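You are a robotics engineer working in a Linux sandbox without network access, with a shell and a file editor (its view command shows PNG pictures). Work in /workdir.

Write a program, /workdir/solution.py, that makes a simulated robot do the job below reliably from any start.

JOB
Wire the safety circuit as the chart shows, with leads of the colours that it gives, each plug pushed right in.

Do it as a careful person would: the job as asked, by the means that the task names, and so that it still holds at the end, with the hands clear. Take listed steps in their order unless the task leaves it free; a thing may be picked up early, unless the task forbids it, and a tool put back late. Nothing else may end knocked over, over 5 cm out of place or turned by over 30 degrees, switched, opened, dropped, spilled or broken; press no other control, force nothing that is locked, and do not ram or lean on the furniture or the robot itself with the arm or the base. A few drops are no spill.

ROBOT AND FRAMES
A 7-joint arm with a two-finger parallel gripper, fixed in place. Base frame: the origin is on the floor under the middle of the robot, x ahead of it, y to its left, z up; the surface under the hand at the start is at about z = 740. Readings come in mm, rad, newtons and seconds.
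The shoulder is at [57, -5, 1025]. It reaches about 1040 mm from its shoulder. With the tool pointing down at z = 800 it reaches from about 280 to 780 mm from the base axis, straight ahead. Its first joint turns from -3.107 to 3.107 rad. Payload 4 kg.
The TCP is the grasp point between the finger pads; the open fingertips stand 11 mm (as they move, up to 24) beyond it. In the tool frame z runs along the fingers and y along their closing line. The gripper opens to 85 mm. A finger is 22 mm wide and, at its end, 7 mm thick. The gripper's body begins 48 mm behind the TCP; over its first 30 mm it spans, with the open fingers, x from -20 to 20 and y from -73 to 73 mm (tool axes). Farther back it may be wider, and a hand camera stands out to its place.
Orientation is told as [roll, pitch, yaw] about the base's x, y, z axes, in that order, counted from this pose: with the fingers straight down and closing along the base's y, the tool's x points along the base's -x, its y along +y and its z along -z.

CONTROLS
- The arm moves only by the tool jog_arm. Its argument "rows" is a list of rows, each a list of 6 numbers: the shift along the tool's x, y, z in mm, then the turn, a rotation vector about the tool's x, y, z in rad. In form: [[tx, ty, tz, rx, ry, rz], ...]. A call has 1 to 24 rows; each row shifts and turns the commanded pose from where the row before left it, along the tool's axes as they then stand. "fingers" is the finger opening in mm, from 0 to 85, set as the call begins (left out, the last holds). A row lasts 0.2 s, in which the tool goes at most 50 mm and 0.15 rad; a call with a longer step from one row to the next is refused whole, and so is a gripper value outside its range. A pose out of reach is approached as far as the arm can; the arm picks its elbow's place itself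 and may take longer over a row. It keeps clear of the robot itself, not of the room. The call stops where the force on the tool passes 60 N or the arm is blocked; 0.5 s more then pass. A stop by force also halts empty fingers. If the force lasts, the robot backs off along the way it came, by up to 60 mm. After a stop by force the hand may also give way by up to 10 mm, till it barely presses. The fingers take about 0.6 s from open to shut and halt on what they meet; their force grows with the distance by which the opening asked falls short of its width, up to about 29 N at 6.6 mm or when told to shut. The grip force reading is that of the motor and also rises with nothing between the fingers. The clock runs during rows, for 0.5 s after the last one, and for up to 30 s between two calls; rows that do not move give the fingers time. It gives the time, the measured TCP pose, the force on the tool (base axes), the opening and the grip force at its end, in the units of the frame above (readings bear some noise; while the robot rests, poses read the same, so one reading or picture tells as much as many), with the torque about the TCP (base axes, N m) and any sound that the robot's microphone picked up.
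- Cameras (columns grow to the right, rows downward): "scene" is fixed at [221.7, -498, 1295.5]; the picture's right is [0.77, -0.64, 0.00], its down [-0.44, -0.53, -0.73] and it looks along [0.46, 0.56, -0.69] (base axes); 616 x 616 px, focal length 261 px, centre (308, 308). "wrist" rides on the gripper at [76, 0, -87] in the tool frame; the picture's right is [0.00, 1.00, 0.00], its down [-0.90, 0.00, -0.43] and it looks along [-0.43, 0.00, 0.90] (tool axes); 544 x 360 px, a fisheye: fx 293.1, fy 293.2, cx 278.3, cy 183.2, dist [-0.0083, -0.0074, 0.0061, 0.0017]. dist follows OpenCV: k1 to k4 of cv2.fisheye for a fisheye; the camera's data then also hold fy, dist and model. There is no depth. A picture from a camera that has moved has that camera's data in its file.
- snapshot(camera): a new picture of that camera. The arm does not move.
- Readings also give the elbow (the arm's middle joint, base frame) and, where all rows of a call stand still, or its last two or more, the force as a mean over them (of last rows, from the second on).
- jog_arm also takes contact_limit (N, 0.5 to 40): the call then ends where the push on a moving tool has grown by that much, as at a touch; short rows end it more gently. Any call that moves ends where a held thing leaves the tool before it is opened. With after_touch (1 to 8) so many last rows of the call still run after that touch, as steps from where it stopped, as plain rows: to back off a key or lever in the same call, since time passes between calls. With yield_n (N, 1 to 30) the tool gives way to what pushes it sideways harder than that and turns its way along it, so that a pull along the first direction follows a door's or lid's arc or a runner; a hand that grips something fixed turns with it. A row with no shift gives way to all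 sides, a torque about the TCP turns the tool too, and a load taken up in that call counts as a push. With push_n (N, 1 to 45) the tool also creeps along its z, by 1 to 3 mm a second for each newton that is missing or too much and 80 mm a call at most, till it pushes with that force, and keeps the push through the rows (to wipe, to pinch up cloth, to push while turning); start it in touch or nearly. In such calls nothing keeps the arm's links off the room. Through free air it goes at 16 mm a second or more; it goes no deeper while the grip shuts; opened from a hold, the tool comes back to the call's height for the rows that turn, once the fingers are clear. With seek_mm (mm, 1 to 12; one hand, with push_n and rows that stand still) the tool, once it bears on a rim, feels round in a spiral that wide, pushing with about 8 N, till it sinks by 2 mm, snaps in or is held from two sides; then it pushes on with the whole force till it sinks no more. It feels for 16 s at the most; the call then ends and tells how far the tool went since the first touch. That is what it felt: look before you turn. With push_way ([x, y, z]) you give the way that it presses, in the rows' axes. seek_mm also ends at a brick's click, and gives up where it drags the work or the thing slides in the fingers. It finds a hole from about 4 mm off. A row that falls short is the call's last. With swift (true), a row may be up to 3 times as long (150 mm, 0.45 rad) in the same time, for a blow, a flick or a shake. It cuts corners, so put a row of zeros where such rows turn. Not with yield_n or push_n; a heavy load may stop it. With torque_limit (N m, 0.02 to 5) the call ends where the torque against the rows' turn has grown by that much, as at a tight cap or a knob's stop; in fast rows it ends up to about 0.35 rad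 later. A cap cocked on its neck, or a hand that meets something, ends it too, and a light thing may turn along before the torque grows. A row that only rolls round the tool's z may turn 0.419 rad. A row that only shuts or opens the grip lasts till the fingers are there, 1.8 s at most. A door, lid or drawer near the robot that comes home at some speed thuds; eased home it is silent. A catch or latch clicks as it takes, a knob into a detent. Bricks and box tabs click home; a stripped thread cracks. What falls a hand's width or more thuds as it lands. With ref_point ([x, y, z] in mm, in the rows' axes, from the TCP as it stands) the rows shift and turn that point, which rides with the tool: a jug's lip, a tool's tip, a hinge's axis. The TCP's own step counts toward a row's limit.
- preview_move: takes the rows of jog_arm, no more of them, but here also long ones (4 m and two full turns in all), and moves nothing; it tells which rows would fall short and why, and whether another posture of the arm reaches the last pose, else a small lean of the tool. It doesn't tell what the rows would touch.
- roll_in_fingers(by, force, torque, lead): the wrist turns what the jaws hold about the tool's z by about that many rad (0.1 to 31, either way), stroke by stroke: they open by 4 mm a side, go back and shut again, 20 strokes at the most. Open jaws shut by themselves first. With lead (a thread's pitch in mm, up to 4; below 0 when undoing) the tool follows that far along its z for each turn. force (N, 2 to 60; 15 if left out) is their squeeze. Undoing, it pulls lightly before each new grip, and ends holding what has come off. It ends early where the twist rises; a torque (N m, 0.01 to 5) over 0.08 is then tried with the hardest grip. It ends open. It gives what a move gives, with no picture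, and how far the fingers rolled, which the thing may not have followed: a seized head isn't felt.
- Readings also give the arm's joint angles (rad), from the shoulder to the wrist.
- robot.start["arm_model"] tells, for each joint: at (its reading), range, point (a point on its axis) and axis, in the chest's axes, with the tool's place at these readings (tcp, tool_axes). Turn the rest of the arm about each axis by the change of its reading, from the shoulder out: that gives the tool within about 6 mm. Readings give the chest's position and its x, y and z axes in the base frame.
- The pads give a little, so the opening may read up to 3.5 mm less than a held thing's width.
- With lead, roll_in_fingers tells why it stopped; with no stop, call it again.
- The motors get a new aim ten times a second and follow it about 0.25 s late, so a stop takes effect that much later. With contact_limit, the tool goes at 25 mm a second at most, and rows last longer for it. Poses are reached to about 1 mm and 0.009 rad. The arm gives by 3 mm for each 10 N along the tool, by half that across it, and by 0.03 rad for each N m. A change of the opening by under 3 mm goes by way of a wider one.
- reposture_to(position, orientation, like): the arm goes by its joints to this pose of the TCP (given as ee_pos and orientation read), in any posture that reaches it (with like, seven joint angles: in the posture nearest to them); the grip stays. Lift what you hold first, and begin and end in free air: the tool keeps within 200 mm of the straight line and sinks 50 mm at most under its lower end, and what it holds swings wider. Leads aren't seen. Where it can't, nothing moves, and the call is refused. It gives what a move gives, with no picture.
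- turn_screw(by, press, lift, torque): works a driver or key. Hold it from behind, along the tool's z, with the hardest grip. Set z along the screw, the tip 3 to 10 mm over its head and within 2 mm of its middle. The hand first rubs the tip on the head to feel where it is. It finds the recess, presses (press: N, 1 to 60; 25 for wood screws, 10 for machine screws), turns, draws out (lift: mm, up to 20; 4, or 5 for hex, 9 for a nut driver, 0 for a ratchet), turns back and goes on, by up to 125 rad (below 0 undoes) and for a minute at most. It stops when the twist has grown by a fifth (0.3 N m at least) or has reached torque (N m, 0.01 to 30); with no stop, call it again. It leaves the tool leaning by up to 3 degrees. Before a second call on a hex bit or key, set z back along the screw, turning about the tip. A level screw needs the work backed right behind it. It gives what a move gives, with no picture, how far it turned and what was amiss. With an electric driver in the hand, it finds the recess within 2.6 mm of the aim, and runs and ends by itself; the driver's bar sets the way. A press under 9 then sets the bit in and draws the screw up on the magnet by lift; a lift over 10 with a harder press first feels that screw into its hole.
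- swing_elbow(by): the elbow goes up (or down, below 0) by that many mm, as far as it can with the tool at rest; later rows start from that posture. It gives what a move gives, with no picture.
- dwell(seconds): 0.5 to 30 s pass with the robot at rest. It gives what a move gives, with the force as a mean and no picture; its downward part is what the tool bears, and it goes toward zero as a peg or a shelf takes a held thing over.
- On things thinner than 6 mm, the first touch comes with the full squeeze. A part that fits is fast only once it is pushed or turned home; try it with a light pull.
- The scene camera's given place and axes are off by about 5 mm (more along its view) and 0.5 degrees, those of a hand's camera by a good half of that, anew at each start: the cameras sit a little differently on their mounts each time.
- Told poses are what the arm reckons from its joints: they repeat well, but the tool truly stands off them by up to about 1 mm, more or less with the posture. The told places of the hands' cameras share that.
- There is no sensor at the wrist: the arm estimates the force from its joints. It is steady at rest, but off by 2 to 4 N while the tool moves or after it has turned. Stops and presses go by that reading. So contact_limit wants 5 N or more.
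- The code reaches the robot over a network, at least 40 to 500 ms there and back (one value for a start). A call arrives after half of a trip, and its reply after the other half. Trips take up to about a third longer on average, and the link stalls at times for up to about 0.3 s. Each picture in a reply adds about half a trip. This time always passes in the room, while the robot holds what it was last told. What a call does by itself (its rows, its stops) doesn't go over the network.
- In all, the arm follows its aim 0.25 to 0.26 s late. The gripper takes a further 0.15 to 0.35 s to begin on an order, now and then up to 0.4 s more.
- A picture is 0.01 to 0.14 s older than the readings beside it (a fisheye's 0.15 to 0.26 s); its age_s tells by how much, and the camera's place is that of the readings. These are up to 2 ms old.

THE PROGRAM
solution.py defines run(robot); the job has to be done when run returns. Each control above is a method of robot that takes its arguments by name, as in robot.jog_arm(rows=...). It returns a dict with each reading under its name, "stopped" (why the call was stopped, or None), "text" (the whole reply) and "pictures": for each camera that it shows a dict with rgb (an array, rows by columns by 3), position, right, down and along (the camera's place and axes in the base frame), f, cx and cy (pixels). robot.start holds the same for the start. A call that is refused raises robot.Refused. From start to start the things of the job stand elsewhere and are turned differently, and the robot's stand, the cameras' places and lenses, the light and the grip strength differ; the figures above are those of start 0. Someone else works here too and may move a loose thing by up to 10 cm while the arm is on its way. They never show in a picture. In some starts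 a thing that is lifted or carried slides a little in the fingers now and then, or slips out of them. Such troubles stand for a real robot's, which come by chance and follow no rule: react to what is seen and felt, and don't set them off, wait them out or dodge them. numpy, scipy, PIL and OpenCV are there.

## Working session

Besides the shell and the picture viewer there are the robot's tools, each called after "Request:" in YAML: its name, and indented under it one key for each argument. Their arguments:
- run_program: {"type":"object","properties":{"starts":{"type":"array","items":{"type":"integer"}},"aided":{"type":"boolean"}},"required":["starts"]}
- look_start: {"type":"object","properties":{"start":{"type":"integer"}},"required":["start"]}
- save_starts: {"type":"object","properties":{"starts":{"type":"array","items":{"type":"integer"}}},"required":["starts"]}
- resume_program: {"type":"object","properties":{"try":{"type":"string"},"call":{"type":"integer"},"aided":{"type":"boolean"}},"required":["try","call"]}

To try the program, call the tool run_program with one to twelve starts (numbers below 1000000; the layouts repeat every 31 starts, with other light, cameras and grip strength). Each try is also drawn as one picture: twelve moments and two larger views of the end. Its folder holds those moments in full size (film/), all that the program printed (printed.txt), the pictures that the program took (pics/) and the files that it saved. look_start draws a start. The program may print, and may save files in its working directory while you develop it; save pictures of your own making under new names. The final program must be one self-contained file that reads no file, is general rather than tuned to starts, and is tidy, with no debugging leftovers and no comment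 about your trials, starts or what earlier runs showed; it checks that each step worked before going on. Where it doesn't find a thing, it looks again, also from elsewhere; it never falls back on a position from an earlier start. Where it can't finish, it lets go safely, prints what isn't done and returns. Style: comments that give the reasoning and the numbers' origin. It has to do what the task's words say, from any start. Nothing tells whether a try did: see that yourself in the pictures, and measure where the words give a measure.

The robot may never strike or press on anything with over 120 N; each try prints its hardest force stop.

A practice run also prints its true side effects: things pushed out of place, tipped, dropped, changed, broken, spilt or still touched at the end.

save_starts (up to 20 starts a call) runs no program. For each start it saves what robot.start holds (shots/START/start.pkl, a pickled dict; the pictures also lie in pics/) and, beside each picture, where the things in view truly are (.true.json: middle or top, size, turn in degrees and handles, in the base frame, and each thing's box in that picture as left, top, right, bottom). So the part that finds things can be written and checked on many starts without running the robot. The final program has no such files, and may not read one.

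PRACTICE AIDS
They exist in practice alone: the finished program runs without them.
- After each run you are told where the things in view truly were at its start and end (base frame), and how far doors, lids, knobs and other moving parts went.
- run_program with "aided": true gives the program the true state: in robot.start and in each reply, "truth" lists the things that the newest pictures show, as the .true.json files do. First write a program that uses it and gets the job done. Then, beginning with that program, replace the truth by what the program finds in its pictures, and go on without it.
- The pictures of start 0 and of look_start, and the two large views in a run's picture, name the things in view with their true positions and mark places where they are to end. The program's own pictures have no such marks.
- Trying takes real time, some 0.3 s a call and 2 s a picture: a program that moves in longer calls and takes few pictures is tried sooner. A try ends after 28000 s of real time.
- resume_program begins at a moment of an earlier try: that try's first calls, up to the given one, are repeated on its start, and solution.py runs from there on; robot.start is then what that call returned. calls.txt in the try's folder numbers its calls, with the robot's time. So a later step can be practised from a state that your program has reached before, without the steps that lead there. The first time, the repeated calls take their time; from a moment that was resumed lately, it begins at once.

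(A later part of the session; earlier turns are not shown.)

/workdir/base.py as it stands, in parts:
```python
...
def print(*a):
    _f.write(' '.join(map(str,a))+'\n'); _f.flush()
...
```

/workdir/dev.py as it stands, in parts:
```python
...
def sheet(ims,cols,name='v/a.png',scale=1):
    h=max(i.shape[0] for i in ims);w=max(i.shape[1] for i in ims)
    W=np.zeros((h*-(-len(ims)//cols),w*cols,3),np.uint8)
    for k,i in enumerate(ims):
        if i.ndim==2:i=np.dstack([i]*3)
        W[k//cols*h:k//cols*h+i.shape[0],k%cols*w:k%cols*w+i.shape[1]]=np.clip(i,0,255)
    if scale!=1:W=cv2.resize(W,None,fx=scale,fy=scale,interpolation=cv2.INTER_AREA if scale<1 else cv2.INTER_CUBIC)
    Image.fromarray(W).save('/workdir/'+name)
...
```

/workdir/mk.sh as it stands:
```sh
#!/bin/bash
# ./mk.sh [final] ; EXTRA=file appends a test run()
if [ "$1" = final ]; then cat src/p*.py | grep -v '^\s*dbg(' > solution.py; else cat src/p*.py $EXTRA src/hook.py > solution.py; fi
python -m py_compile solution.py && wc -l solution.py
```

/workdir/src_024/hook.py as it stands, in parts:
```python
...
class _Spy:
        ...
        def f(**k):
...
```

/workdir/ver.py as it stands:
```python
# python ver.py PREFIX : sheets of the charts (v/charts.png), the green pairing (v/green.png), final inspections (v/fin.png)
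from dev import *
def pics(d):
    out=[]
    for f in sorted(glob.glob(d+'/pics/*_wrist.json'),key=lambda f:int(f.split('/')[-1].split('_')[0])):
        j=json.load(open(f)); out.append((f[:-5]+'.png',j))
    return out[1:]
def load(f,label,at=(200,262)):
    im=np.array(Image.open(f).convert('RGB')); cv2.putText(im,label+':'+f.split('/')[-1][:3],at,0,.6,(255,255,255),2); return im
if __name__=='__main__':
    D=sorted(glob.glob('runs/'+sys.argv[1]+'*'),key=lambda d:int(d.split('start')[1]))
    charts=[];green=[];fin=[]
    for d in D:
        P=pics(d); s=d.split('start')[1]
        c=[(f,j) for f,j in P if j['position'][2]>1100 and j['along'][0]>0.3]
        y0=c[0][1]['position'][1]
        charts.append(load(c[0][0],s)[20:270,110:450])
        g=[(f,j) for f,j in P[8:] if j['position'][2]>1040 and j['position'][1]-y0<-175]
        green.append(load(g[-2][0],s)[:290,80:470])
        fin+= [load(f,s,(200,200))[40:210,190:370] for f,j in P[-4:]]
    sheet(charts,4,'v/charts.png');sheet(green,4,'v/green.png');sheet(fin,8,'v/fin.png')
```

View /workdir/v/green.png

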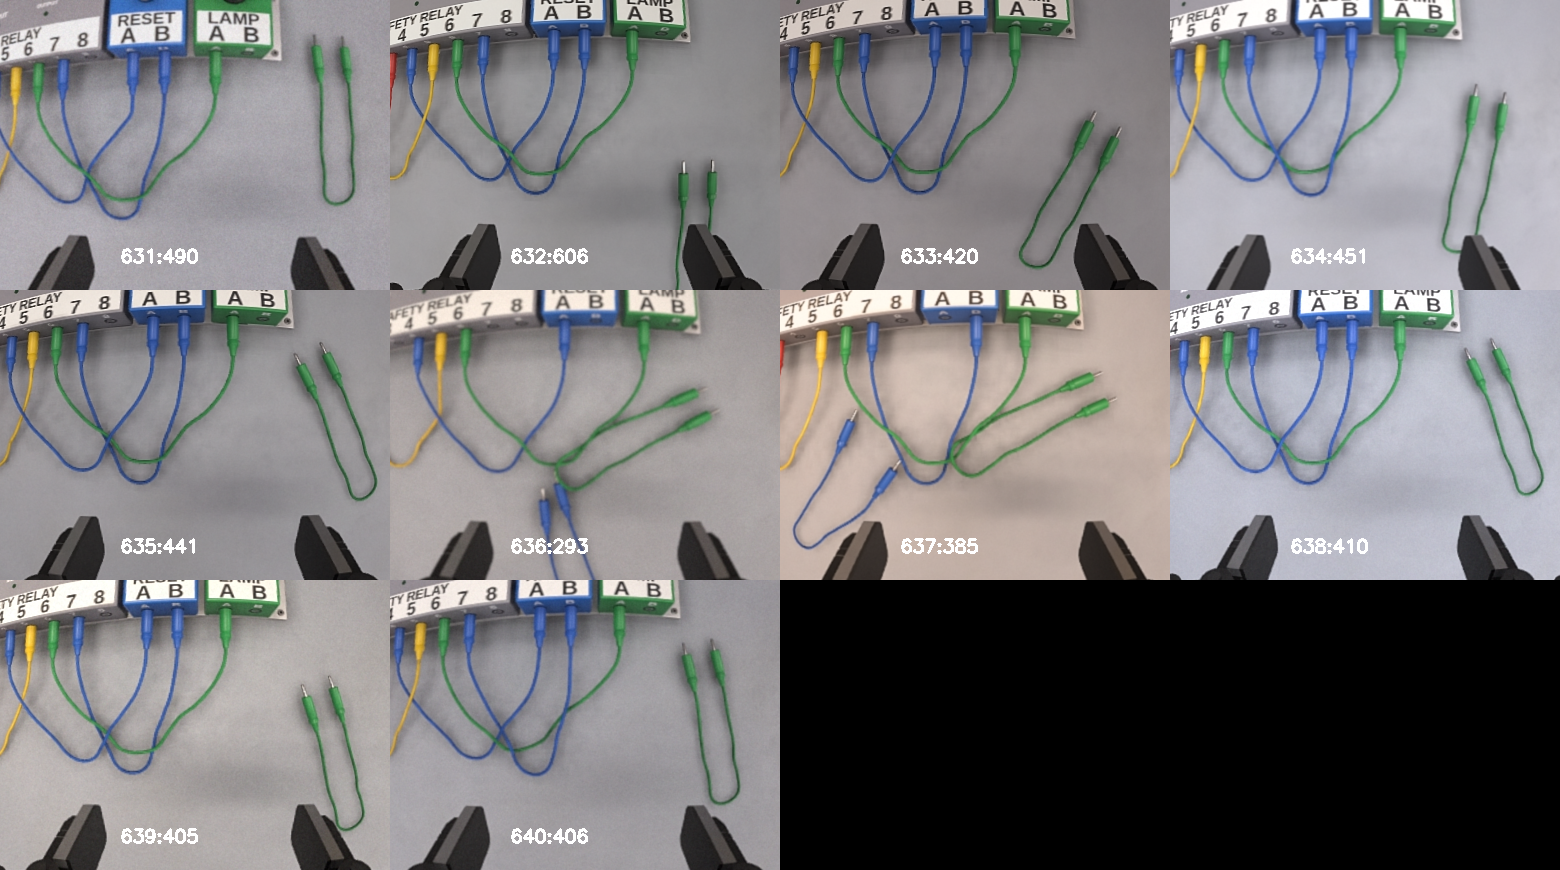

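Request:
run_program:
  starts: [632,662,663,667,677,674]

```text
start 632: the program ran to its end; ended at 796 s after 458 calls; force stops 0; side effects: none; picture: runs/031_start632/film.png
truly, at the start (base frame, mm): red lead middle [422.0, 550.0, 743.0]; red plug middle [536.0, 549.0, 746.0], turned -101.0 degrees; red plug middle [529.0, 509.0, 746.0], turned -101.0 degrees; red lead middle [459.0, 383.0, 743.0]; red plug middle [572.0, 404.0, 746.0], turned -89.0 degrees; red plug middle [572.0, 364.0, 746.0], turned -89.0 degrees; yellow lead middle [430.0, 296.0, 743.0]; yellow plug middle [540.0, 326.0, 746.0], turned -85.0 degrees; yellow plug middle [544.0, 286.0, 746.0], turned -85.0 degrees; yellow lead middle [431.0, 183.0, 743.0]; yellow plug middle [542.0, 213.0, 746.0], turned -86.0 degrees; yellow plug middle [545.0, 173.0, 746.0], turned -86.0 degrees; blue lead middle [428.0, 97.0, 743.0]; blue plug middle [540.0, 125.0, 746.0], turned -86.0 degrees; blue plug middle [543.0, 85.0, 746.0], turned -86.0 degrees; blue lead middle [402.0, -9.0, 743.0]
truly, at the end (base frame, mm): red lead middle [527.0, 353.0, 760.0]; red plug middle [630.0, 439.0, 774.0], turned -90.0 degrees; red plug middle [630.0, 269.0, 774.0], turned -90.0 degrees; red lead middle [534.0, 305.0, 764.0]; red plug middle [630.0, 405.0, 774.0], turned -90.0 degrees; red plug middle [630.0, 201.0, 774.0], turned -90.0 degrees; yellow lead middle [522.0, 293.0, 757.0]; yellow plug middle [630.0, 352.0, 774.0], turned -90.0 degrees; yellow plug middle [630.0, 235.0, 774.0], turned -90.0 degrees; yellow lead middle [529.0, 226.0, 760.0]; yellow plug middle [630.0, 318.0, 774.0], turned -90.0 degrees; yellow plug middle [630.0, 133.0, 774.0], turned -90.0 degrees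; blue lead middle [529.0, 74.0, 759.0]; blue plug middle [630.0, 167.0, 774.0], turned -90.0 degrees; blue plug middle [630.0, -18.0, 774.0], turned -90.0 degrees; blue lead middle [522.0, 10.0, 757.0]
All wires are made, and each plug was seen to be right in.

start 662: the program ran to its end; ended at 922 s after 505 calls; force stops 0; side effects: none; picture: runs/031_start662/film.png
truly, at the start (base frame, mm): red lead middle [554.0, 370.0, 743.0]; red plug middle [656.0, 317.0, 746.0], turned -128.0 degrees; red plug middle [631.0, 286.0, 746.0], turned -128.0 degrees; red lead middle [523.0, 212.0, 743.0]; red plug middle [637.0, 218.0, 746.0], turned -97.0 degrees; red plug middle [632.0, 179.0, 746.0], turned -97.0 degrees; yellow lead middle [477.0, 119.0, 743.0]; yellow plug middle [589.0, 139.0, 746.0], turned -90.0 degrees; yellow plug middle [589.0, 99.0, 746.0], turned -90.0 degrees; yellow lead middle [474.0, -74.0, 743.0]; yellow plug middle [575.0, -20.0, 746.0], turned -73.0 degrees; yellow plug middle [588.0, -58.0, 747.0], turned -74.0 degrees; blue lead middle [519.0, -96.0, 744.0]; blue plug middle [637.0, -113.0, 746.0], turned -108.0 degrees; blue plug middle [615.0, -151.0, 746.0], turned -104.0 degrees; blue lead middle [509.0, -215.0, 743.0]
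truly, at the end (base frame, mm): red lead middle [577.0, 153.0, 781.0]; red plug middle [680.0, 239.0, 774.0], turned -90.0 degrees; red plug middle [680.0, 69.0, 774.0], turned -90.0 degrees; red lead middle [582.0, 105.0, 778.0]; red plug middle [680.0, 205.0, 774.0], turned -90.0 degrees; red plug middle [680.0, 1.0, 774.0], turned -90.0 degrees; yellow lead middle [579.0, 99.0, 772.0]; yellow plug middle [680.0, 152.0, 774.0], turned -90.0 degrees; yellow plug middle [680.0, 35.0, 774.0], turned -90.0 degrees; yellow lead middle [580.0, 26.0, 758.0]; yellow plug middle [680.0, 118.0, 774.0], turned -90.0 degrees; yellow plug middle [680.0, -67.0, 774.0], turned -90.0 degrees; blue lead middle [579.0, -123.0, 759.0]; blue plug middle [680.0, -33.0, 774.0], turned -90.0 degrees; blue plug middle [680.0, -218.0, 774.0], turned -90.0 degrees; blue lead middle [572.0, -193.0, 758.0]
With a red lead, the plug slipped on the way.
All wires are made, and each plug was seen to be right in.

start 663: the program ran to its end; ended at 787 s after 435 calls; force stops 0; side effects: none; picture: runs/031_start663/film.png
truly, at the start (base frame, mm): red lead middle [422.0, 550.0, 743.0]; red plug middle [536.0, 549.0, 746.0], turned -101.0 degrees; red plug middle [529.0, 509.0, 746.0], turned -101.0 degrees; red lead middle [459.0, 383.0, 743.0]; red plug middle [572.0, 404.0, 746.0], turned -89.0 degrees; red plug middle [572.0, 364.0, 746.0], turned -89.0 degrees; yellow lead middle [430.0, 296.0, 743.0]; yellow plug middle [540.0, 326.0, 746.0], turned -85.0 degrees; yellow plug middle [544.0, 286.0, 746.0], turned -85.0 degrees; yellow lead middle [431.0, 183.0, 743.0]; yellow plug middle [542.0, 213.0, 746.0], turned -86.0 degrees; yellow plug middle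 [545.0, 173.0, 746.0], turned -86.0 degrees; blue lead middle [428.0, 97.0, 743.0]; blue plug middle [540.0, 125.0, 746.0], turned -86.0 degrees; blue plug middle [543.0, 85.0, 746.0], turned -86.0 degrees; blue lead middle [402.0, -9.0, 743.0]
truly, at the end (base frame, mm): red lead middle [527.0, 354.0, 759.0]; red plug middle [630.0, 439.0, 774.0], turned -90.0 degrees; red plug middle [630.0, 269.0, 774.0], turned -90.0 degrees; red lead middle [533.0, 302.0, 764.0]; red plug middle [630.0, 405.0, 774.0], turned -90.0 degrees; red plug middle [630.0, 201.0, 774.0], turned -90.0 degrees; yellow lead middle [522.0, 293.0, 757.0]; yellow plug middle [630.0, 352.0, 774.0], turned -90.0 degrees; yellow plug middle [630.0, 235.0, 774.0], turned -90.0 degrees; yellow lead middle [530.0, 227.0, 759.0]; yellow plug middle [630.0, 318.0, 774.0], turned -90.0 degrees; yellow plug middle [630.0, 133.0, 774.0], turned -90.0 degrees; blue lead middle [529.0, 74.0, 761.0]; blue plug middle [630.0, 167.0, 774.0], turned -90.0 degrees; blue plug middle [630.0, -18.0, 774.0], turned -90.0 degrees; blue lead middle [522.0, 9.0, 758.0]
All wires are made, and each plug was seen to be right in.

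start 667: the program ran to its end; ended at 1238 s after 651 calls; force stops 0; side effects: none; picture: runs/031_start667/film.png
truly, at the start (base frame, mm): red lead middle [503.0, 417.0, 743.0]; red plug middle [617.0, 409.0, 746.0], turned -104.0 degrees; red plug middle [607.0, 371.0, 746.0], turned -104.0 degrees; red lead middle [453.0, 300.0, 743.0]; red plug middle [563.0, 328.0, 746.0], turned -86.0 degrees; red plug middle [566.0, 288.0, 746.0], turned -86.0 degrees; yellow lead middle [469.0, 199.0, 743.0]; yellow plug middle [580.0, 230.0, 746.0], turned -85.0 degrees; yellow plug middle [583.0, 190.0, 746.0], turned -85.0 degrees; yellow lead middle [477.0, 57.0, 744.0]; yellow plug middle [572.0, 118.0, 746.0], turned -64.0 degrees; yellow plug middle [577.0, 105.0, 746.0], turned -59.0 degrees; blue lead middle [506.0, 11.0, 744.0]; blue plug middle [624.0, 0.0, 746.0], turned -101.0 degrees; blue plug middle [606.0, -38.0, 746.0], turned -104.0 degrees; blue lead middle [447.0, -138.0, 743.0]
truly, at the end (base frame, mm): red lead middle [577.0, 253.0, 761.0]; red plug middle [680.0, 339.0, 774.0], turned -90.0 degrees; red plug middle [680.0, 169.0, 774.0], turned -90.0 degrees; red lead middle [583.0, 203.0, 765.0]; red plug middle [680.0, 305.0, 774.0], turned -90.0 degrees; red plug middle [680.0, 101.0, 774.0], turned -90.0 degrees; yellow lead middle [572.0, 192.0, 759.0]; yellow plug middle [680.0, 252.0, 774.0], turned -90.0 degrees; yellow plug middle [680.0, 135.0, 774.0], turned -90.0 degrees; yellow lead middle [612.0, 110.0, 768.0]; yellow plug middle [680.0, 33.0, 774.0], turned 89.0 degrees; yellow plug middle [680.0, 218.0, 774.0], turned 91.0 degrees; blue lead middle [590.0, -1.0, 756.0]; blue plug middle [680.0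, 68.0, 774.0], turned -91.0 degrees; blue plug middle [680.0, -118.0, 774.0], turned -90.0 degrees; blue lead middle [571.0, -94.0, 762.0]
With a blue lead, the plug cannot be pushed home the way that it is held.
With a yellow lead, the fingers did not shut on what they went for.
With a yellow lead, the fingers did not shut on what they went for.
With a blue lead, not all blue plugs were found.
With a blue lead, the plug cannot be pushed home the way that it is held.
All wires are made, and each plug was seen to be right in.

start 677: the program ran to its end; ended at 1021 s after 472 calls; force stops 0; side effects: none; picture: runs/031_start677/film.png
truly, at the start (base frame, mm): red lead middle [462.0, 342.0, 743.0]; red plug middle [568.0, 385.0, 746.0], turned -78.0 degrees; red plug middle [576.0, 346.0, 746.0], turned -78.0 degrees; red lead middle [449.0, 228.0, 745.0]; red plug middle [547.0, 286.0, 746.0], turned -70.0 degrees; red plug middle [562.0, 246.0, 746.0], turned -72.0 degrees; yellow lead middle [442.0, 196.0, 744.0]; yellow plug middle [562.0, 188.0, 746.0], turned -99.0 degrees; yellow plug middle [542.0, 153.0, 746.0], turned -101.0 degrees; yellow lead middle [439.0, -5.0, 743.0]; yellow plug middle [548.0, 28.0, 746.0], turned -83.0 degrees; yellow plug middle [553.0, -11.0, 746.0], turned -83.0 degrees; blue lead middle [465.0, -86.0, 743.0]; blue plug middle [580.0, -74.0, 746.0], turned -94.0 degrees; blue plug middle [577.0, -114.0, 746.0], turned -94.0 degrees; blue lead middle [405.0, -198.0, 744.0]
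truly, at the end (base frame, mm): red lead middle [528.0, 202.0, 760.0]; red plug middle [630.0, 289.0, 774.0], turned -90.0 degrees; red plug middle [630.0, 119.0, 774.0], turned -90.0 degrees; red lead middle [534.0, 152.0, 759.0]; red plug middle [630.0, 255.0, 774.0], turned -90.0 degrees; red plug middle [630.0, 51.0, 774.0], turned -90.0 degrees; yellow lead middle [522.0, 143.0, 757.0]; yellow plug middle [630.0, 202.0, 774.0], turned -90.0 degrees; yellow plug middle [630.0, 85.0, 774.0], turned -90.0 degrees; yellow lead middle [530.0, 77.0, 759.0]; yellow plug middle [630.0, 168.0, 774.0], turned -90.0 degrees; yellow plug middle [630.0, -17.0, 774.0], turned -90.0 degrees; blue lead middle [529.0, -75.0, 759.0]; blue plug middle [630.0, 17.0, 774.0], turned -90.0 degrees; blue plug middle [631.0, -168.0, 774.0], turned -90.0 degrees; blue lead middle [556.0, -134.0, 761.0]
With a blue lead, a finger came down on something.
All wires are made, and each plug was seen to be right in.

start 674: the program ran to its end; ended at 752 s after 440 calls; force stops 0; side effects: none; picture: runs/031_start674/film.png
truly, at the start (base frame, mm): red lead middle [460.0, 485.0, 743.0]; red plug middle [571.0, 514.0, 746.0], turned -85.0 degrees; red plug middle [574.0, 474.0, 746.0], turned -85.0 degrees; red lead middle [414.0, 348.0, 743.0]; red plug middle [515.0, 409.0, 746.0], turned -64.0 degrees; red plug middle [521.0, 369.0, 746.0], turned -67.0 degrees; yellow lead middle [519.0, 269.0, 743.0]; yellow plug middle [611.0, 328.0, 746.0], turned -71.0 degrees; yellow plug middle [634.0, 296.0, 746.0], turned -69.0 degrees; yellow lead middle [487.0, 142.0, 743.0]; yellow plug middle [598.0, 172.0, 746.0], turned -85.0 degrees; yellow plug middle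 [601.0, 132.0, 746.0], turned -85.0 degrees; blue lead middle [484.0, 84.0, 743.0]; blue plug middle [598.0, 101.0, 746.0], turned -92.0 degrees; blue plug middle [596.0, 61.0, 746.0], turned -92.0 degrees; blue lead middle [467.0, -26.0, 743.0]
truly, at the end (base frame, mm): red lead middle [577.0, 353.0, 761.0]; red plug middle [680.0, 439.0, 774.0], turned -90.0 degrees; red plug middle [680.0, 269.0, 774.0], turned -90.0 degrees; red lead middle [583.0, 302.0, 762.0]; red plug middle [680.0, 405.0, 774.0], turned -90.0 degrees; red plug middle [680.0, 201.0, 774.0], turned -90.0 degrees; yellow lead middle [572.0, 293.0, 757.0]; yellow plug middle [680.0, 352.0, 774.0], turned -90.0 degrees; yellow plug middle [680.0, 235.0, 774.0], turned -90.0 degrees; yellow lead middle [580.0, 228.0, 760.0]; yellow plug middle [680.0, 318.0, 774.0], turned -90.0 degrees; yellow plug middle [680.0, 133.0, 774.0], turned -90.0 degrees; blue lead middle [578.0, 74.0, 763.0]; blue plug middle [680.0, 167.0, 774.0], turned -90.0 degrees; blue plug middle [680.0, -18.0, 774.0], turned -90.0 degrees; blue lead middle [572.0, 7.0, 758.0]
With a yellow lead, the plug slipped on the way.
All wires are made, and each plug was seen to be right in.
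```

```bash
cd /workdir; grep -c REFUSED runs/031*/log.txt; grep -h "stopped in" runs/031*/log.txt | cut -c1-150; python - <<'E'
from ver import *
P=pics('runs/031_start662')
ims=[load(f,'662',(20,340)) for f,j in P[-8:-5]]
P=pics('runs/031_start667')
ims+=[load(f,'667',(20,340)) for f,j in P[-7:-2:2]]
sheet(ims,3,'v/a.png')
E
```

```text
runs/031_start632/log.txt:0
runs/031_start662/log.txt:0
runs/031_start663/log.txt:0
runs/031_start667/log.txt:0
runs/031_start674/log.txt:0
runs/031_start677/log.txt:0
[387 706]   . jog 20 {'contact_limit': 9} [627.3, 268.5, 830.0] [-0.002, 0.084, 2.547] F [-0.5, 1.6, 1.3] g 0.0 j7 -1.33 thud stopped in row 6: the he
[84 133]   . jog 17 {'contact_limit': 9} [593.5, 179.8, 830.5] [-0.007, 0.08, -3.054] F [-0.9, -0.3, -1.4] g 0.0 j7 -0.17 thud stopped in row 5: the h
[146 313]   . jog 3 {'contact_limit': 8} [515.6, -114.4, 776.4] [0.002, 0.079, -2.99] F [0.2, 0.6, 0.2] g 21.6 j7 0.84  stopped in row 3: the force on
```

View /workdir/v/a.png

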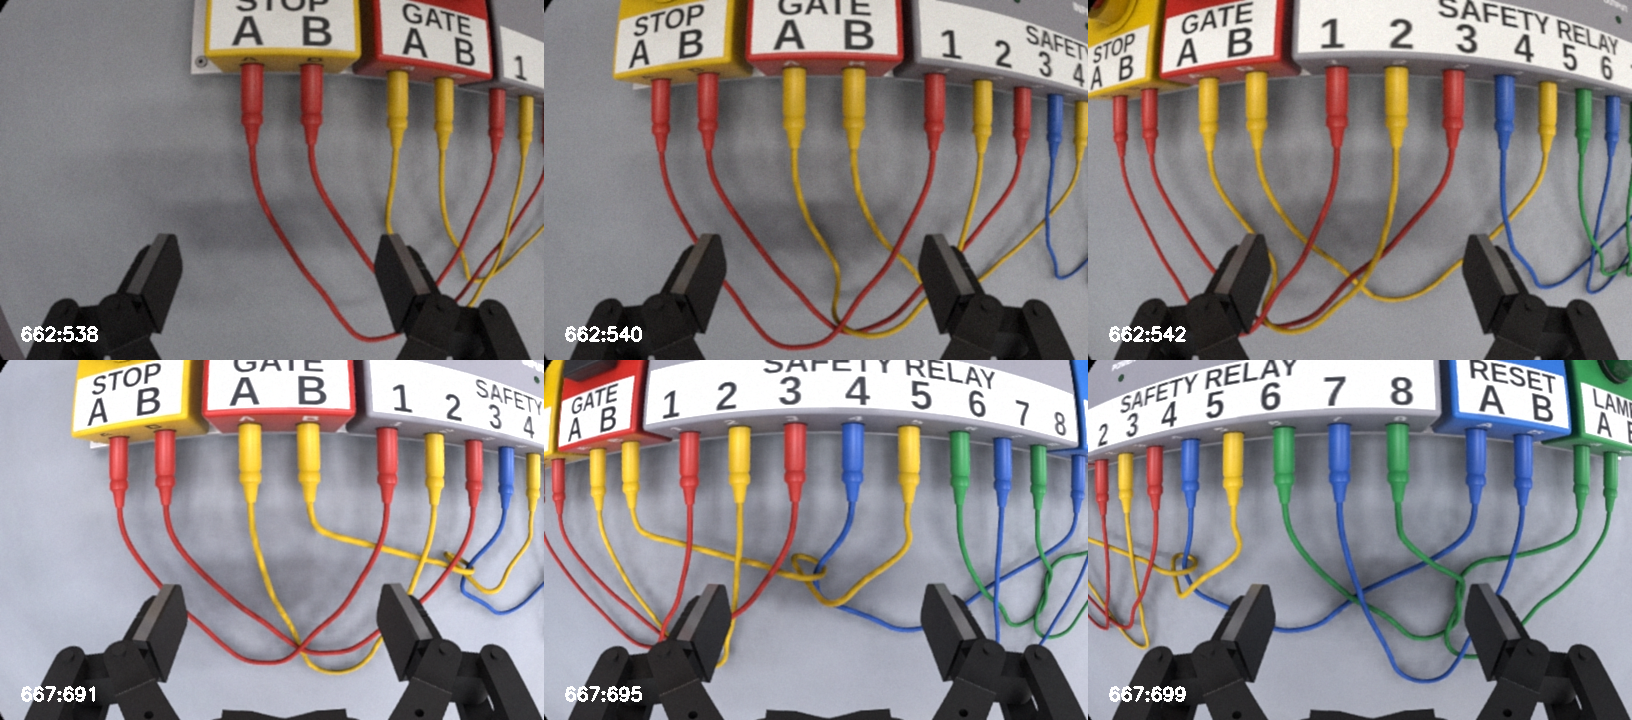

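```bash
cd /workdir && ./mk.sh final && awk 'length>100' solution.py; grep -n -i "dbg\|inject\|pickle\|open(" solution.py; md5sum solution.py; cp solution.py v/solution_032.py; cp -r src src_032; diff v/solution_025.py solution.py
```

```text
1704 solution.py
1ad38b043f5d116a7413eb37b6512eb8  solution.py
1320a1321,1333
>     def come_away(self):
>         """Let go, and rise slowly out of the cables' reach: one may be hooked round a finger."""
>         arm, board = self.arm, self.board
>         self.let_go()
>         high = [-np.inf, -np.inf, board.table + SOCKET_HEIGHT + CABLE_LENGTH / 2]
>         for _ in range(3):
>             goal = arm.within_reach(np.maximum(arm.position, high), arm.axes)
>             if arm.move(goal, step=20, contact_limit=self.SNAG):
>                 return
>             # Nearer to its plugs, a made wire goes slack and drops off.
>             slack = np.clip(-BARREL_END - board.local(arm.position)[0], 0, 50)
>             arm.move(arm.position + slack * board.inward, step=10)
> 
1415c1428
<         self.let_go()
---
>         self.come_away()
1460,1461c1473,1474
<         self.lay_down(arm.position + shift, spin @ arm.axes, 30)
<         laid = pinched + (arm.position - grasp.position) * [1, 1, 0]
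---
>         position, _ = self.lay_down(arm.position + shift, spin @ arm.axes, 30)
>         laid = pinched + (position - grasp.position) * [1, 1, 0]
1548c1561
<         arm = self.arm
---
>         arm, second_push = self.arm, plug.socket == socket
1555a1569,1571
>             # A cable that came along may be trapped before the barrel. On the table it falls off.
>             if second_push and not snapped:
>                 raise Setback("something keeps the plug from going home")
1628c1644
<             self.let_go()
---
>             self.come_away()
1681c1697
<             wiring.let_go()
---
>             wiring.come_away()
```

Request:
run_program:
  starts: [703,704,705,706,707,708,709,710,711,712]

```text
start 703: the program ran to its end; ended at 1189 s after 542 calls; force stops 0; side effects: none; picture: runs/032_start703/film.png
truly, at the start (base frame, mm): red lead middle [316.0, 295.0, 745.0]; red plug middle [429.0, 300.0, 746.0], turned -98.0 degrees; red plug middle [426.0, 257.0, 746.0], turned -102.0 degrees; red lead middle [403.0, 336.0, 746.0]; red plug middle [515.0, 341.0, 746.0], turned -95.0 degrees; red plug middle [512.0, 301.0, 746.0], turned -95.0 degrees; yellow lead middle [403.0, 254.0, 743.0]; yellow plug middle [514.0, 228.0, 746.0], turned -114.0 degrees; yellow plug middle [498.0, 192.0, 746.0], turned -113.0 degrees; yellow lead middle [435.0, 172.0, 743.0]; yellow plug middle [540.0, 127.0, 746.0], turned -124.0 degrees; yellow plug middle [518.0, 94.0, 746.0], turned -124.0 degrees; blue lead middle [410.0, -43.0, 743.0]; blue plug middle [516.0, 0.0, 746.0], turned -78.0 degrees; blue plug middle [524.0, -39.0, 746.0], turned -78.0 degrees; blue lead middle [425.0, -120.0, 743.0]
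truly, at the end (base frame, mm): red lead middle [483.0, 203.0, 762.0]; red plug middle [580.0, 305.0, 774.0], turned -90.0 degrees; red plug middle [580.0, 101.0, 774.0], turned -90.0 degrees; red lead middle [478.0, 256.0, 760.0]; red plug middle [580.0, 339.0, 774.0], turned -90.0 degrees; red plug middle [580.0, 169.0, 774.0], turned -90.0 degrees; yellow lead middle [473.0, 193.0, 756.0]; yellow plug middle [580.0, 252.0, 774.0], turned -90.0 degrees; yellow plug middle [580.0, 135.0, 774.0], turned -90.0 degrees; yellow lead middle [479.0, 127.0, 764.0]; yellow plug middle [580.0, 218.0, 774.0], turned -90.0 degrees; yellow plug middle [580.0, 33.0, 774.0], turned -90.0 degrees; blue lead middle [479.0, -26.0, 760.0]; blue plug middle [580.0, 67.0, 774.0], turned -90.0 degrees; blue plug middle [580.0, -118.0, 774.0], turned -90.0 degrees; blue lead middle [472.0, -91.0, 757.0]
With a red lead, the fingers did not shut on what they went for.
With a red lead, the plug snagged on the way.
With a blue lead, a finger came down on something.
All wires are made, and each plug was seen to be right in.

start 704: the program ran to its end; ended at 791 s after 452 calls; force stops 0; side effects: none; picture: runs/032_start704/film.png
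truly, at the start (base frame, mm): red lead middle [626.0, 453.0, 743.0]; red plug middle [736.0, 424.0, 746.0], turned -115.0 degrees; red plug middle [719.0, 388.0, 746.0], turned -115.0 degrees; red lead middle [515.0, 291.0, 743.0]; red plug middle [629.0, 282.0, 746.0], turned -105.0 degrees; red plug middle [619.0, 243.0, 746.0], turned -105.0 degrees; yellow lead middle [472.0, 201.0, 743.0]; yellow plug middle [583.0, 172.0, 746.0], turned -115.0 degrees; yellow plug middle [566.0, 136.0, 746.0], turned -115.0 degrees; yellow lead middle [453.0, 16.0, 743.0]; yellow plug middle [559.0, 59.0, 746.0], turned -79.0 degrees; yellow plug middle [567.0, 19.0, 746.0], turned -79.0 degrees; blue lead middle [490.0, -75.0, 743.0]; blue plug middle [604.0, -62.0, 746.0], turned -94.0 degrees; blue plug middle [602.0, -102.0, 746.0], turned -94.0 degrees; blue lead middle [460.0, -209.0, 746.0]
truly, at the end (base frame, mm): red lead middle [577.0, 204.0, 761.0]; red plug middle [680.0, 289.0, 774.0], turned -90.0 degrees; red plug middle [680.0, 119.0, 774.0], turned -90.0 degrees; red lead middle [583.0, 153.0, 762.0]; red plug middle [680.0, 255.0, 774.0], turned -90.0 degrees; red plug middle [680.0, 51.0, 774.0], turned -90.0 degrees; yellow lead middle [572.0, 143.0, 758.0]; yellow plug middle [680.0, 202.0, 774.0], turned -90.0 degrees; yellow plug middle [680.0, 85.0, 774.0], turned -90.0 degrees; yellow lead middle [579.0, 77.0, 762.0]; yellow plug middle [680.0, 168.0, 774.0], turned -90.0 degrees; yellow plug middle [680.0, -17.0, 774.0], turned -90.0 degrees; blue lead middle [578.0, -75.0, 767.0]; blue plug middle [680.0, 17.0, 774.0], turned -90.0 degrees; blue plug middle [681.0, -168.0, 774.0], turned -90.0 degrees; blue lead middle [588.0, -121.0, 760.0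]
All wires are made, and each plug was seen to be right in.

start 705: the program ran to its end; ended at 798 s after 433 calls; force stops 0; side effects: none; picture: runs/032_start705/film.png
truly, at the start (base frame, mm): red lead middle [460.0, 485.0, 743.0]; red plug middle [571.0, 514.0, 746.0], turned -85.0 degrees; red plug middle [574.0, 474.0, 746.0], turned -85.0 degrees; red lead middle [414.0, 348.0, 743.0]; red plug middle [515.0, 409.0, 746.0], turned -64.0 degrees; red plug middle [521.0, 369.0, 746.0], turned -67.0 degrees; yellow lead middle [519.0, 269.0, 743.0]; yellow plug middle [611.0, 328.0, 746.0], turned -71.0 degrees; yellow plug middle [634.0, 296.0, 746.0], turned -69.0 degrees; yellow lead middle [487.0, 142.0, 743.0]; yellow plug middle [598.0, 172.0, 746.0], turned -85.0 degrees; yellow plug middle [601.0, 132.0, 746.0], turned -85.0 degrees; blue lead middle [484.0, 84.0, 743.0]; blue plug middle [598.0, 101.0, 746.0], turned -92.0 degrees; blue plug middle [596.0, 61.0, 746.0], turned -92.0 degrees; blue lead middle [467.0, -26.0, 743.0]
truly, at the end (base frame, mm): red lead middle [577.0, 353.0, 761.0]; red plug middle [680.0, 439.0, 774.0], turned -90.0 degrees; red plug middle [680.0, 269.0, 774.0], turned -90.0 degrees; red lead middle [582.0, 302.0, 763.0]; red plug middle [680.0, 405.0, 774.0], turned -90.0 degrees; red plug middle [680.0, 201.0, 774.0], turned -90.0 degrees; yellow lead middle [572.0, 293.0, 757.0]; yellow plug middle [680.0, 352.0, 774.0], turned -90.0 degrees; yellow plug middle [680.0, 235.0, 774.0], turned -90.0 degrees; yellow lead middle [580.0, 227.0, 760.0]; yellow plug middle [680.0, 318.0, 774.0], turned -90.0 degrees; yellow plug middle [680.0, 133.0, 774.0], turned -90.0 degrees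; blue lead middle [579.0, 73.0, 762.0]; blue plug middle [680.0, 167.0, 774.0], turned -90.0 degrees; blue plug middle [680.0, -18.0, 774.0], turned -90.0 degrees; blue lead middle [572.0, 7.0, 757.0]
All wires are made, and each plug was seen to be right in.

start 706: the program ran to its end; ended at 1078 s after 594 calls; force stops 0; side effects: none; picture: runs/032_start706/film.png
truly, at the start (base frame, mm): red lead middle [413.0, 341.0, 743.0]; red plug middle [526.0, 359.0, 746.0], turned -91.0 degrees; red plug middle [525.0, 319.0, 746.0], turned -91.0 degrees; red lead middle [497.0, 284.0, 743.0]; red plug middle [608.0, 307.0, 746.0], turned -88.0 degrees; red plug middle [610.0, 267.0, 746.0], turned -88.0 degrees; yellow lead middle [435.0, 104.0, 743.0]; yellow plug middle [530.0, 168.0, 746.0], turned -66.0 degrees; yellow plug middle [546.0, 132.0, 746.0], turned -66.0 degrees; yellow lead middle [472.0, -29.0, 744.0]; yellow plug middle [556.0, 50.0, 747.0], turned -59.0 degrees; yellow plug middle [576.0, 17.0, 747.0], turned -57.0 degrees; blue lead middle [483.0, 3.0, 746.0]; blue plug middle [591.0, -41.0, 746.0], turned -121.0 degrees; blue plug middle [567.0, -75.0, 746.0], turned -127.0 degrees; blue lead middle [508.0, -186.0, 743.0]
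truly, at the end (base frame, mm): red lead middle [578.0, 203.0, 759.0]; red plug middle [680.0, 289.0, 774.0], turned -90.0 degrees; red plug middle [680.0, 119.0, 774.0], turned -90.0 degrees; red lead middle [583.0, 153.0, 760.0]; red plug middle [680.0, 255.0, 774.0], turned -90.0 degrees; red plug middle [680.0, 51.0, 774.0], turned -90.0 degrees; yellow lead middle [572.0, 145.0, 760.0]; yellow plug middle [680.0, 202.0, 774.0], turned -90.0 degrees; yellow plug middle [680.0, 85.0, 774.0], turned -90.0 degrees; yellow lead middle [580.0, 75.0, 759.0]; yellow plug middle [680.0, -17.0, 774.0], turned 90.0 degrees; yellow plug middle [680.0, 168.0, 774.0], turned 90.0 degrees; blue lead middle [579.0, -76.0, 758.0]; blue plug middle [680.0, 17.0, 774.0], turned -90.0 degrees; blue plug middle [681.0, -168.0, 774.0], turned -90.0 degrees; blue lead middle [576.0, -127.0, 759.0]
With a yellow lead, a finger came down on something.
With a yellow lead, a finger came down on something.
With a blue lead, a finger came down on something.
All wires are made, and each plug was seen to be right in.

start 707: the program ran to its end; ended at 994 s after 532 calls; force stops 0; side effects: none; picture: runs/032_start707/film.png
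truly, at the start (base frame, mm): red lead middle [556.0, 393.0, 743.0]; red plug middle [667.0, 420.0, 746.0], turned -86.0 degrees; red plug middle [670.0, 380.0, 746.0], turned -86.0 degrees; red lead middle [448.0, 248.0, 743.0]; red plug middle [561.0, 269.0, 746.0], turned -90.0 degrees; red plug middle [561.0, 229.0, 746.0], turned -90.0 degrees; yellow lead middle [489.0, 132.0, 745.0]; yellow plug middle [587.0, 190.0, 746.0], turned -69.0 degrees; yellow plug middle [600.0, 155.0, 747.0], turned -69.0 degrees; yellow lead middle [491.0, 115.0, 745.0]; yellow plug middle [601.0, 89.0, 746.0], turned -116.0 degrees; yellow plug middle [588.0, 51.0, 746.0], turned -113.0 degrees; blue lead middle [483.0, -90.0, 743.0]; blue plug middle [593.0, -57.0, 746.0], turned -83.0 degrees; blue plug middle [598.0, -97.0, 746.0], turned -83.0 degrees; blue lead middle [530.0, -208.0, 744.0]
truly, at the end (base frame, mm): red lead middle [577.0, 202.0, 765.0]; red plug middle [680.0, 289.0, 774.0], turned -90.0 degrees; red plug middle [680.0, 119.0, 774.0], turned -90.0 degrees; red lead middle [583.0, 145.0, 765.0]; red plug middle [680.0, 255.0, 774.0], turned -90.0 degrees; red plug middle [680.0, 51.0, 774.0], turned -90.0 degrees; yellow lead middle [599.0, 129.0, 763.0]; yellow plug middle [680.0, 202.0, 774.0], turned -90.0 degrees; yellow plug middle [680.0, 85.0, 774.0], turned -90.0 degrees; yellow lead middle [597.0, 89.0, 767.0]; yellow plug middle [680.0, 168.0, 774.0], turned -90.0 degrees; yellow plug middle [680.0, -17.0, 774.0], turned -91.0 degrees; blue lead middle [578.0, -80.0, 767.0]; blue plug middle [680.0, 17.0, 774.0], turned -90.0 degrees; blue plug middle [680.0, -168.0, 774.0], turned -90.0 degrees; blue lead middle [593.0, -119.0, 763.0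]
With a yellow lead, a finger came down on something.
With a yellow lead, a finger came down on something.
All wires are made, and each plug was seen to be right in.

start 708: the program ran to its end; ended at 1627 s after 817 calls; force stops 0; side effects: none; picture: runs/032_start708/film.png
truly, at the start (base frame, mm): red lead middle [462.0, 342.0, 743.0]; red plug middle [568.0, 385.0, 746.0], turned -78.0 degrees; red plug middle [576.0, 346.0, 746.0], turned -78.0 degrees; red lead middle [449.0, 228.0, 745.0]; red plug middle [547.0, 286.0, 746.0], turned -70.0 degrees; red plug middle [562.0, 246.0, 746.0], turned -72.0 degrees; yellow lead middle [442.0, 196.0, 744.0]; yellow plug middle [562.0, 188.0, 746.0], turned -99.0 degrees; yellow plug middle [542.0, 153.0, 746.0], turned -101.0 degrees; yellow lead middle [439.0, -5.0, 743.0]; yellow plug middle [548.0, 28.0, 746.0], turned -83.0 degrees; yellow plug middle [553.0, -11.0, 746.0], turned -83.0 degrees; blue lead middle [465.0, -86.0, 743.0]; blue plug middle [580.0, -74.0, 746.0], turned -94.0 degrees; blue plug middle [577.0, -114.0, 746.0], turned -94.0 degrees; blue lead middle [405.0, -198.0, 744.0]
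truly, at the end (base frame, mm): red lead middle [528.0, 202.0, 760.0]; red plug middle [630.0, 289.0, 774.0], turned -90.0 degrees; red plug middle [630.0, 119.0, 774.0], turned -90.0 degrees; red lead middle [534.0, 152.0, 759.0]; red plug middle [630.0, 255.0, 774.0], turned -90.0 degrees; red plug middle [630.0, 51.0, 774.0], turned -90.0 degrees; yellow lead middle [522.0, 143.0, 757.0]; yellow plug middle [630.0, 202.0, 774.0], turned -90.0 degrees; yellow plug middle [630.0, 85.0, 774.0], turned -90.0 degrees; yellow lead middle [530.0, 76.0, 760.0]; yellow plug middle [630.0, 168.0, 774.0], turned -90.0 degrees; yellow plug middle [630.0, -17.0, 774.0], turned -90.0 degrees; blue lead middle [529.0, -76.0, 761.0]; blue plug middle [630.0, 17.0, 774.0], turned -90.0 degrees; blue plug middle [631.0, -168.0, 774.0], turned -90.0 degrees; blue lead middle [527.0, -149.0, 756.0]
With a blue lead, the fingers did not shut on what they went for.
With a blue lead, a finger came down on something.
With a blue lead, the fingers did not shut on what they went for.
With a blue lead, the fingers did not shut on what they went for.
With a blue lead, a finger came down on something.
With a blue lead, the fingers did not shut on what they went for.
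With a blue lead, the fingers did not shut on what they went for.
With a blue lead, a finger came down on something.
With a blue lead, the fingers did not shut on what they went for.
With a blue lead, the fingers did not shut on what they went for.
With a blue lead, a finger came down on something.
With a blue lead, the fingers did not shut on what they went for.
With a blue lead, the fingers did not shut on what they went for.
With a blue lead, the fingers did not shut on what they went for.
With a blue lead, a finger came down on something.
With a blue lead, a finger came down on something.
With a blue lead, the fingers did not shut on what they went for.
With a blue lead, the fingers did not shut on what they went for.
With a blue lead, the fingers did not shut on what they went for.
With a green lead, the plug slipped on the way.
All wires are made, and each plug was seen to be right in.

start 709: the program ran to its end; ended at 906 s after 446 calls; force stops 0; side effects: none; picture: runs/032_start709/film.png
truly, at the start (base frame, mm): red lead middle [586.0, 534.0, 743.0]; red plug middle [698.0, 555.0, 746.0], turned -90.0 degrees; red plug middle [698.0, 515.0, 746.0], turned -90.0 degrees; red lead middle [429.0, 347.0, 748.0]; red plug middle [534.0, 393.0, 750.0], turned 119.0 degrees; red plug middle [533.0, 357.0, 746.0], turned 87.0 degrees; yellow lead middle [496.0, 378.0, 743.0]; yellow plug middle [608.0, 357.0, 746.0], turned -109.0 degrees; yellow plug middle [594.0, 319.0, 746.0], turned -113.0 degrees; yellow lead middle [475.0, 155.0, 743.0]; yellow plug middle [581.0, 198.0, 746.0], turned -79.0 degrees; yellow plug middle [589.0, 158.0, 746.0], turned -79.0 degrees; blue lead middle [456.0, 63.0, 745.0]; blue plug middle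 [559.0, 111.0, 746.0], turned -78.0 degrees; blue plug middle [574.0, 64.0, 746.0], turned -82.0 degrees; blue lead middle [499.0, 14.0, 743.0]
truly, at the end (base frame, mm): red lead middle [577.0, 353.0, 760.0]; red plug middle [680.0, 439.0, 774.0], turned -90.0 degrees; red plug middle [680.0, 269.0, 774.0], turned -90.0 degrees; red lead middle [583.0, 303.0, 764.0]; red plug middle [680.0, 201.0, 774.0], turned 90.0 degrees; red plug middle [680.0, 405.0, 774.0], turned 90.0 degrees; yellow lead middle [572.0, 292.0, 758.0]; yellow plug middle [680.0, 352.0, 774.0], turned -90.0 degrees; yellow plug middle [680.0, 235.0, 774.0], turned -90.0 degrees; yellow lead middle [579.0, 228.0, 763.0]; yellow plug middle [680.0, 318.0, 774.0], turned -90.0 degrees; yellow plug middle [680.0, 133.0, 774.0], turned -90.0 degrees; blue lead middle [579.0, 73.0, 759.0]; blue plug middle [680.0, 167.0, 774.0], turned -90.0 degrees; blue plug middle [681.0, -18.0, 774.0], turned -90.0 degrees; blue lead middle [572.0, 8.0, 758.0]
All wires are made, and each plug was seen to be right in.

start 710: the program ran to its end; ended at 768 s after 437 calls; force stops 0; side effects: none; picture: runs/032_start710/film.png
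truly, at the start (base frame, mm): red lead middle [481.0, 350.0, 743.0]; red plug middle [595.0, 343.0, 746.0], turned -104.0 degrees; red plug middle [585.0, 304.0, 746.0], turned -104.0 degrees; red lead middle [464.0, 201.0, 743.0]; red plug middle [574.0, 235.0, 746.0], turned -83.0 degrees; red plug middle [579.0, 195.0, 746.0], turned -83.0 degrees; yellow lead middle [477.0, 90.0, 743.0]; yellow plug middle [587.0, 121.0, 746.0], turned -82.0 degrees; yellow plug middle [591.0, 82.0, 746.0], turned -87.0 degrees; yellow lead middle [478.0, 15.0, 743.0]; yellow plug middle [589.0, -9.0, 746.0], turned -110.0 degrees; yellow plug middle [575.0, -47.0, 746.0], turned -114.0 degrees; blue lead middle [530.0, -150.0, 743.0]; blue plug middle [638.0, -113.0, 746.0], turned -81.0 degrees; blue plug middle [645.0, -152.0, 746.0], turned -81.0 degrees; blue lead middle [477.0, -219.0, 743.0]
truly, at the end (base frame, mm): red lead middle [577.0, 152.0, 761.0]; red plug middle [680.0, 239.0, 774.0], turned -90.0 degrees; red plug middle [680.0, 69.0, 774.0], turned -90.0 degrees; red lead middle [583.0, 102.0, 763.0]; red plug middle [680.0, 205.0, 774.0], turned -90.0 degrees; red plug middle [680.0, 1.0, 774.0], turned -90.0 degrees; yellow lead middle [572.0, 93.0, 758.0]; yellow plug middle [680.0, 152.0, 774.0], turned -90.0 degrees; yellow plug middle [680.0, 35.0, 774.0], turned -90.0 degrees; yellow lead middle [579.0, 27.0, 762.0]; yellow plug middle [680.0, 118.0, 774.0], turned -90.0 degrees; yellow plug middle [681.0, -67.0, 774.0], turned -90.0 degrees; blue lead middle [578.0, -125.0, 763.0]; blue plug middle [681.0, -33.0, 774.0], turned -90.0 degrees; blue plug middle [681.0, -218.0, 774.0], turned -90.0 degrees; blue lead middle [572.0, -192.0, 757.0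]
All wires are made, and each plug was seen to be right in.

start 711: the program ran to its end; ended at 800 s after 456 calls; force stops 0; side effects: none; picture: runs/032_start711/film.png
truly, at the start (base frame, mm): red lead middle [429.0, 409.0, 743.0]; red plug middle [534.0, 454.0, 746.0], turned -78.0 degrees; red plug middle [539.0, 423.0, 746.0], turned -71.0 degrees; red lead middle [483.0, 400.0, 745.0]; red plug middle [593.0, 370.0, 746.0], turned -116.0 degrees; red plug middle [576.0, 334.0, 746.0], turned -116.0 degrees; yellow lead middle [418.0, 292.0, 743.0]; yellow plug middle [532.0, 284.0, 746.0], turned -104.0 degrees; yellow plug middle [523.0, 245.0, 746.0], turned -104.0 degrees; yellow lead middle [438.0, 156.0, 743.0]; yellow plug middle [554.0, 169.0, 746.0], turned -88.0 degrees; yellow plug middle [546.0, 135.0, 746.0], turned -92.0 degrees; blue lead middle [472.0, 66.0, 743.0]; blue plug middle [583.0, 45.0, 746.0], turned -108.0 degrees; blue plug middle [574.0, 7.0, 746.0], turned -113.0 degrees; blue lead middle [475.0, -55.0, 743.0]
truly, at the end (base frame, mm): red lead middle [528.0, 303.0, 759.0]; red plug middle [630.0, 389.0, 774.0], turned -90.0 degrees; red plug middle [630.0, 219.0, 774.0], turned -90.0 degrees; red lead middle [532.0, 253.0, 763.0]; red plug middle [630.0, 355.0, 774.0], turned -90.0 degrees; red plug middle [630.0, 151.0, 774.0], turned -90.0 degrees; yellow lead middle [522.0, 243.0, 757.0]; yellow plug middle [630.0, 302.0, 774.0], turned -90.0 degrees; yellow plug middle [630.0, 185.0, 774.0], turned -90.0 degrees; yellow lead middle [529.0, 177.0, 762.0]; yellow plug middle [630.0, 268.0, 774.0], turned -90.0 degrees; yellow plug middle [630.0, 83.0, 774.0], turned -90.0 degrees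; blue lead middle [528.0, 25.0, 763.0]; blue plug middle [630.0, 117.0, 774.0], turned -90.0 degrees; blue plug middle [631.0, -68.0, 774.0], turned -90.0 degrees; blue lead middle [522.0, -42.0, 758.0]
All wires are made, and each plug was seen to be right in.

start 712: the program ran to its end; ended at 882 s after 489 calls; force stops 0; side effects: none; picture: runs/032_start712/film.png
truly, at the start (base frame, mm): red lead middle [499.0, 375.0, 743.0]; red plug middle [613.0, 365.0, 746.0], turned -105.0 degrees; red plug middle [602.0, 327.0, 746.0], turned -105.0 degrees; red lead middle [435.0, 144.0, 743.0]; red plug middle [547.0, 165.0, 746.0], turned -89.0 degrees; red plug middle [547.0, 125.0, 746.0], turned -89.0 degrees; yellow lead middle [539.0, 283.0, 743.0]; yellow plug middle [644.0, 237.0, 746.0], turned -125.0 degrees; yellow plug middle [621.0, 204.0, 746.0], turned -124.0 degrees; yellow lead middle [454.0, 34.0, 743.0]; yellow plug middle [568.0, 36.0, 746.0], turned -99.0 degrees; yellow plug middle [562.0, -4.0, 746.0], turned -99.0 degrees; blue lead middle [457.0, -67.0, 743.0]; blue plug middle [571.0, -56.0, 746.0], turned -95.0 degrees; blue plug middle [568.0, -96.0, 746.0], turned -95.0 degrees; blue lead middle [457.0, -131.0, 743.0]
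truly, at the end (base frame, mm): red lead middle [578.0, 203.0, 759.0]; red plug middle [680.0, 289.0, 774.0], turned -90.0 degrees; red plug middle [680.0, 119.0, 774.0], turned -90.0 degrees; red lead middle [582.0, 153.0, 764.0]; red plug middle [680.0, 255.0, 774.0], turned -90.0 degrees; red plug middle [680.0, 51.0, 774.0], turned -90.0 degrees; yellow lead middle [572.0, 143.0, 758.0]; yellow plug middle [680.0, 202.0, 774.0], turned -90.0 degrees; yellow plug middle [680.0, 85.0, 774.0], turned -90.0 degrees; yellow lead middle [580.0, 77.0, 758.0]; yellow plug middle [680.0, 168.0, 774.0], turned -90.0 degrees; yellow plug middle [680.0, -17.0, 774.0], turned -90.0 degrees; blue lead middle [578.0, -76.0, 763.0]; blue plug middle [680.0, 17.0, 774.0], turned -90.0 degrees; blue plug middle [681.0, -168.0, 774.0], turned -90.0 degrees; blue lead middle [572.0, -142.0, 758.0]
All wires are made, and each plug was seen to be right in.
```

```bash
cd /workdir; python ver.py 032; python - <<'E'
from ver import *
d='runs/032_start708'
P=pics(d)
S=[(f,j) for f,j in P[8:] if j['position'][2]>1040]
print([f.split('/')[-1][:3] for f,j in S])
sheet([load(f,'',(100,280))[:290,100:440] for f,j in S[6:36:2]],5,'v/a.png')
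E
```

```text
['027', '029', '032', '034', '065', '093', '121', '149', '169', '186', '208', '225', '242', '263', '279', '296', '317', '335', '351', '374', '389', '406', '422', '443', '464', '480', '498', '513', '539', '565', '583', '606', '629', '653', '677', '701', '725', '748', '770', '793', '817', '839']
```

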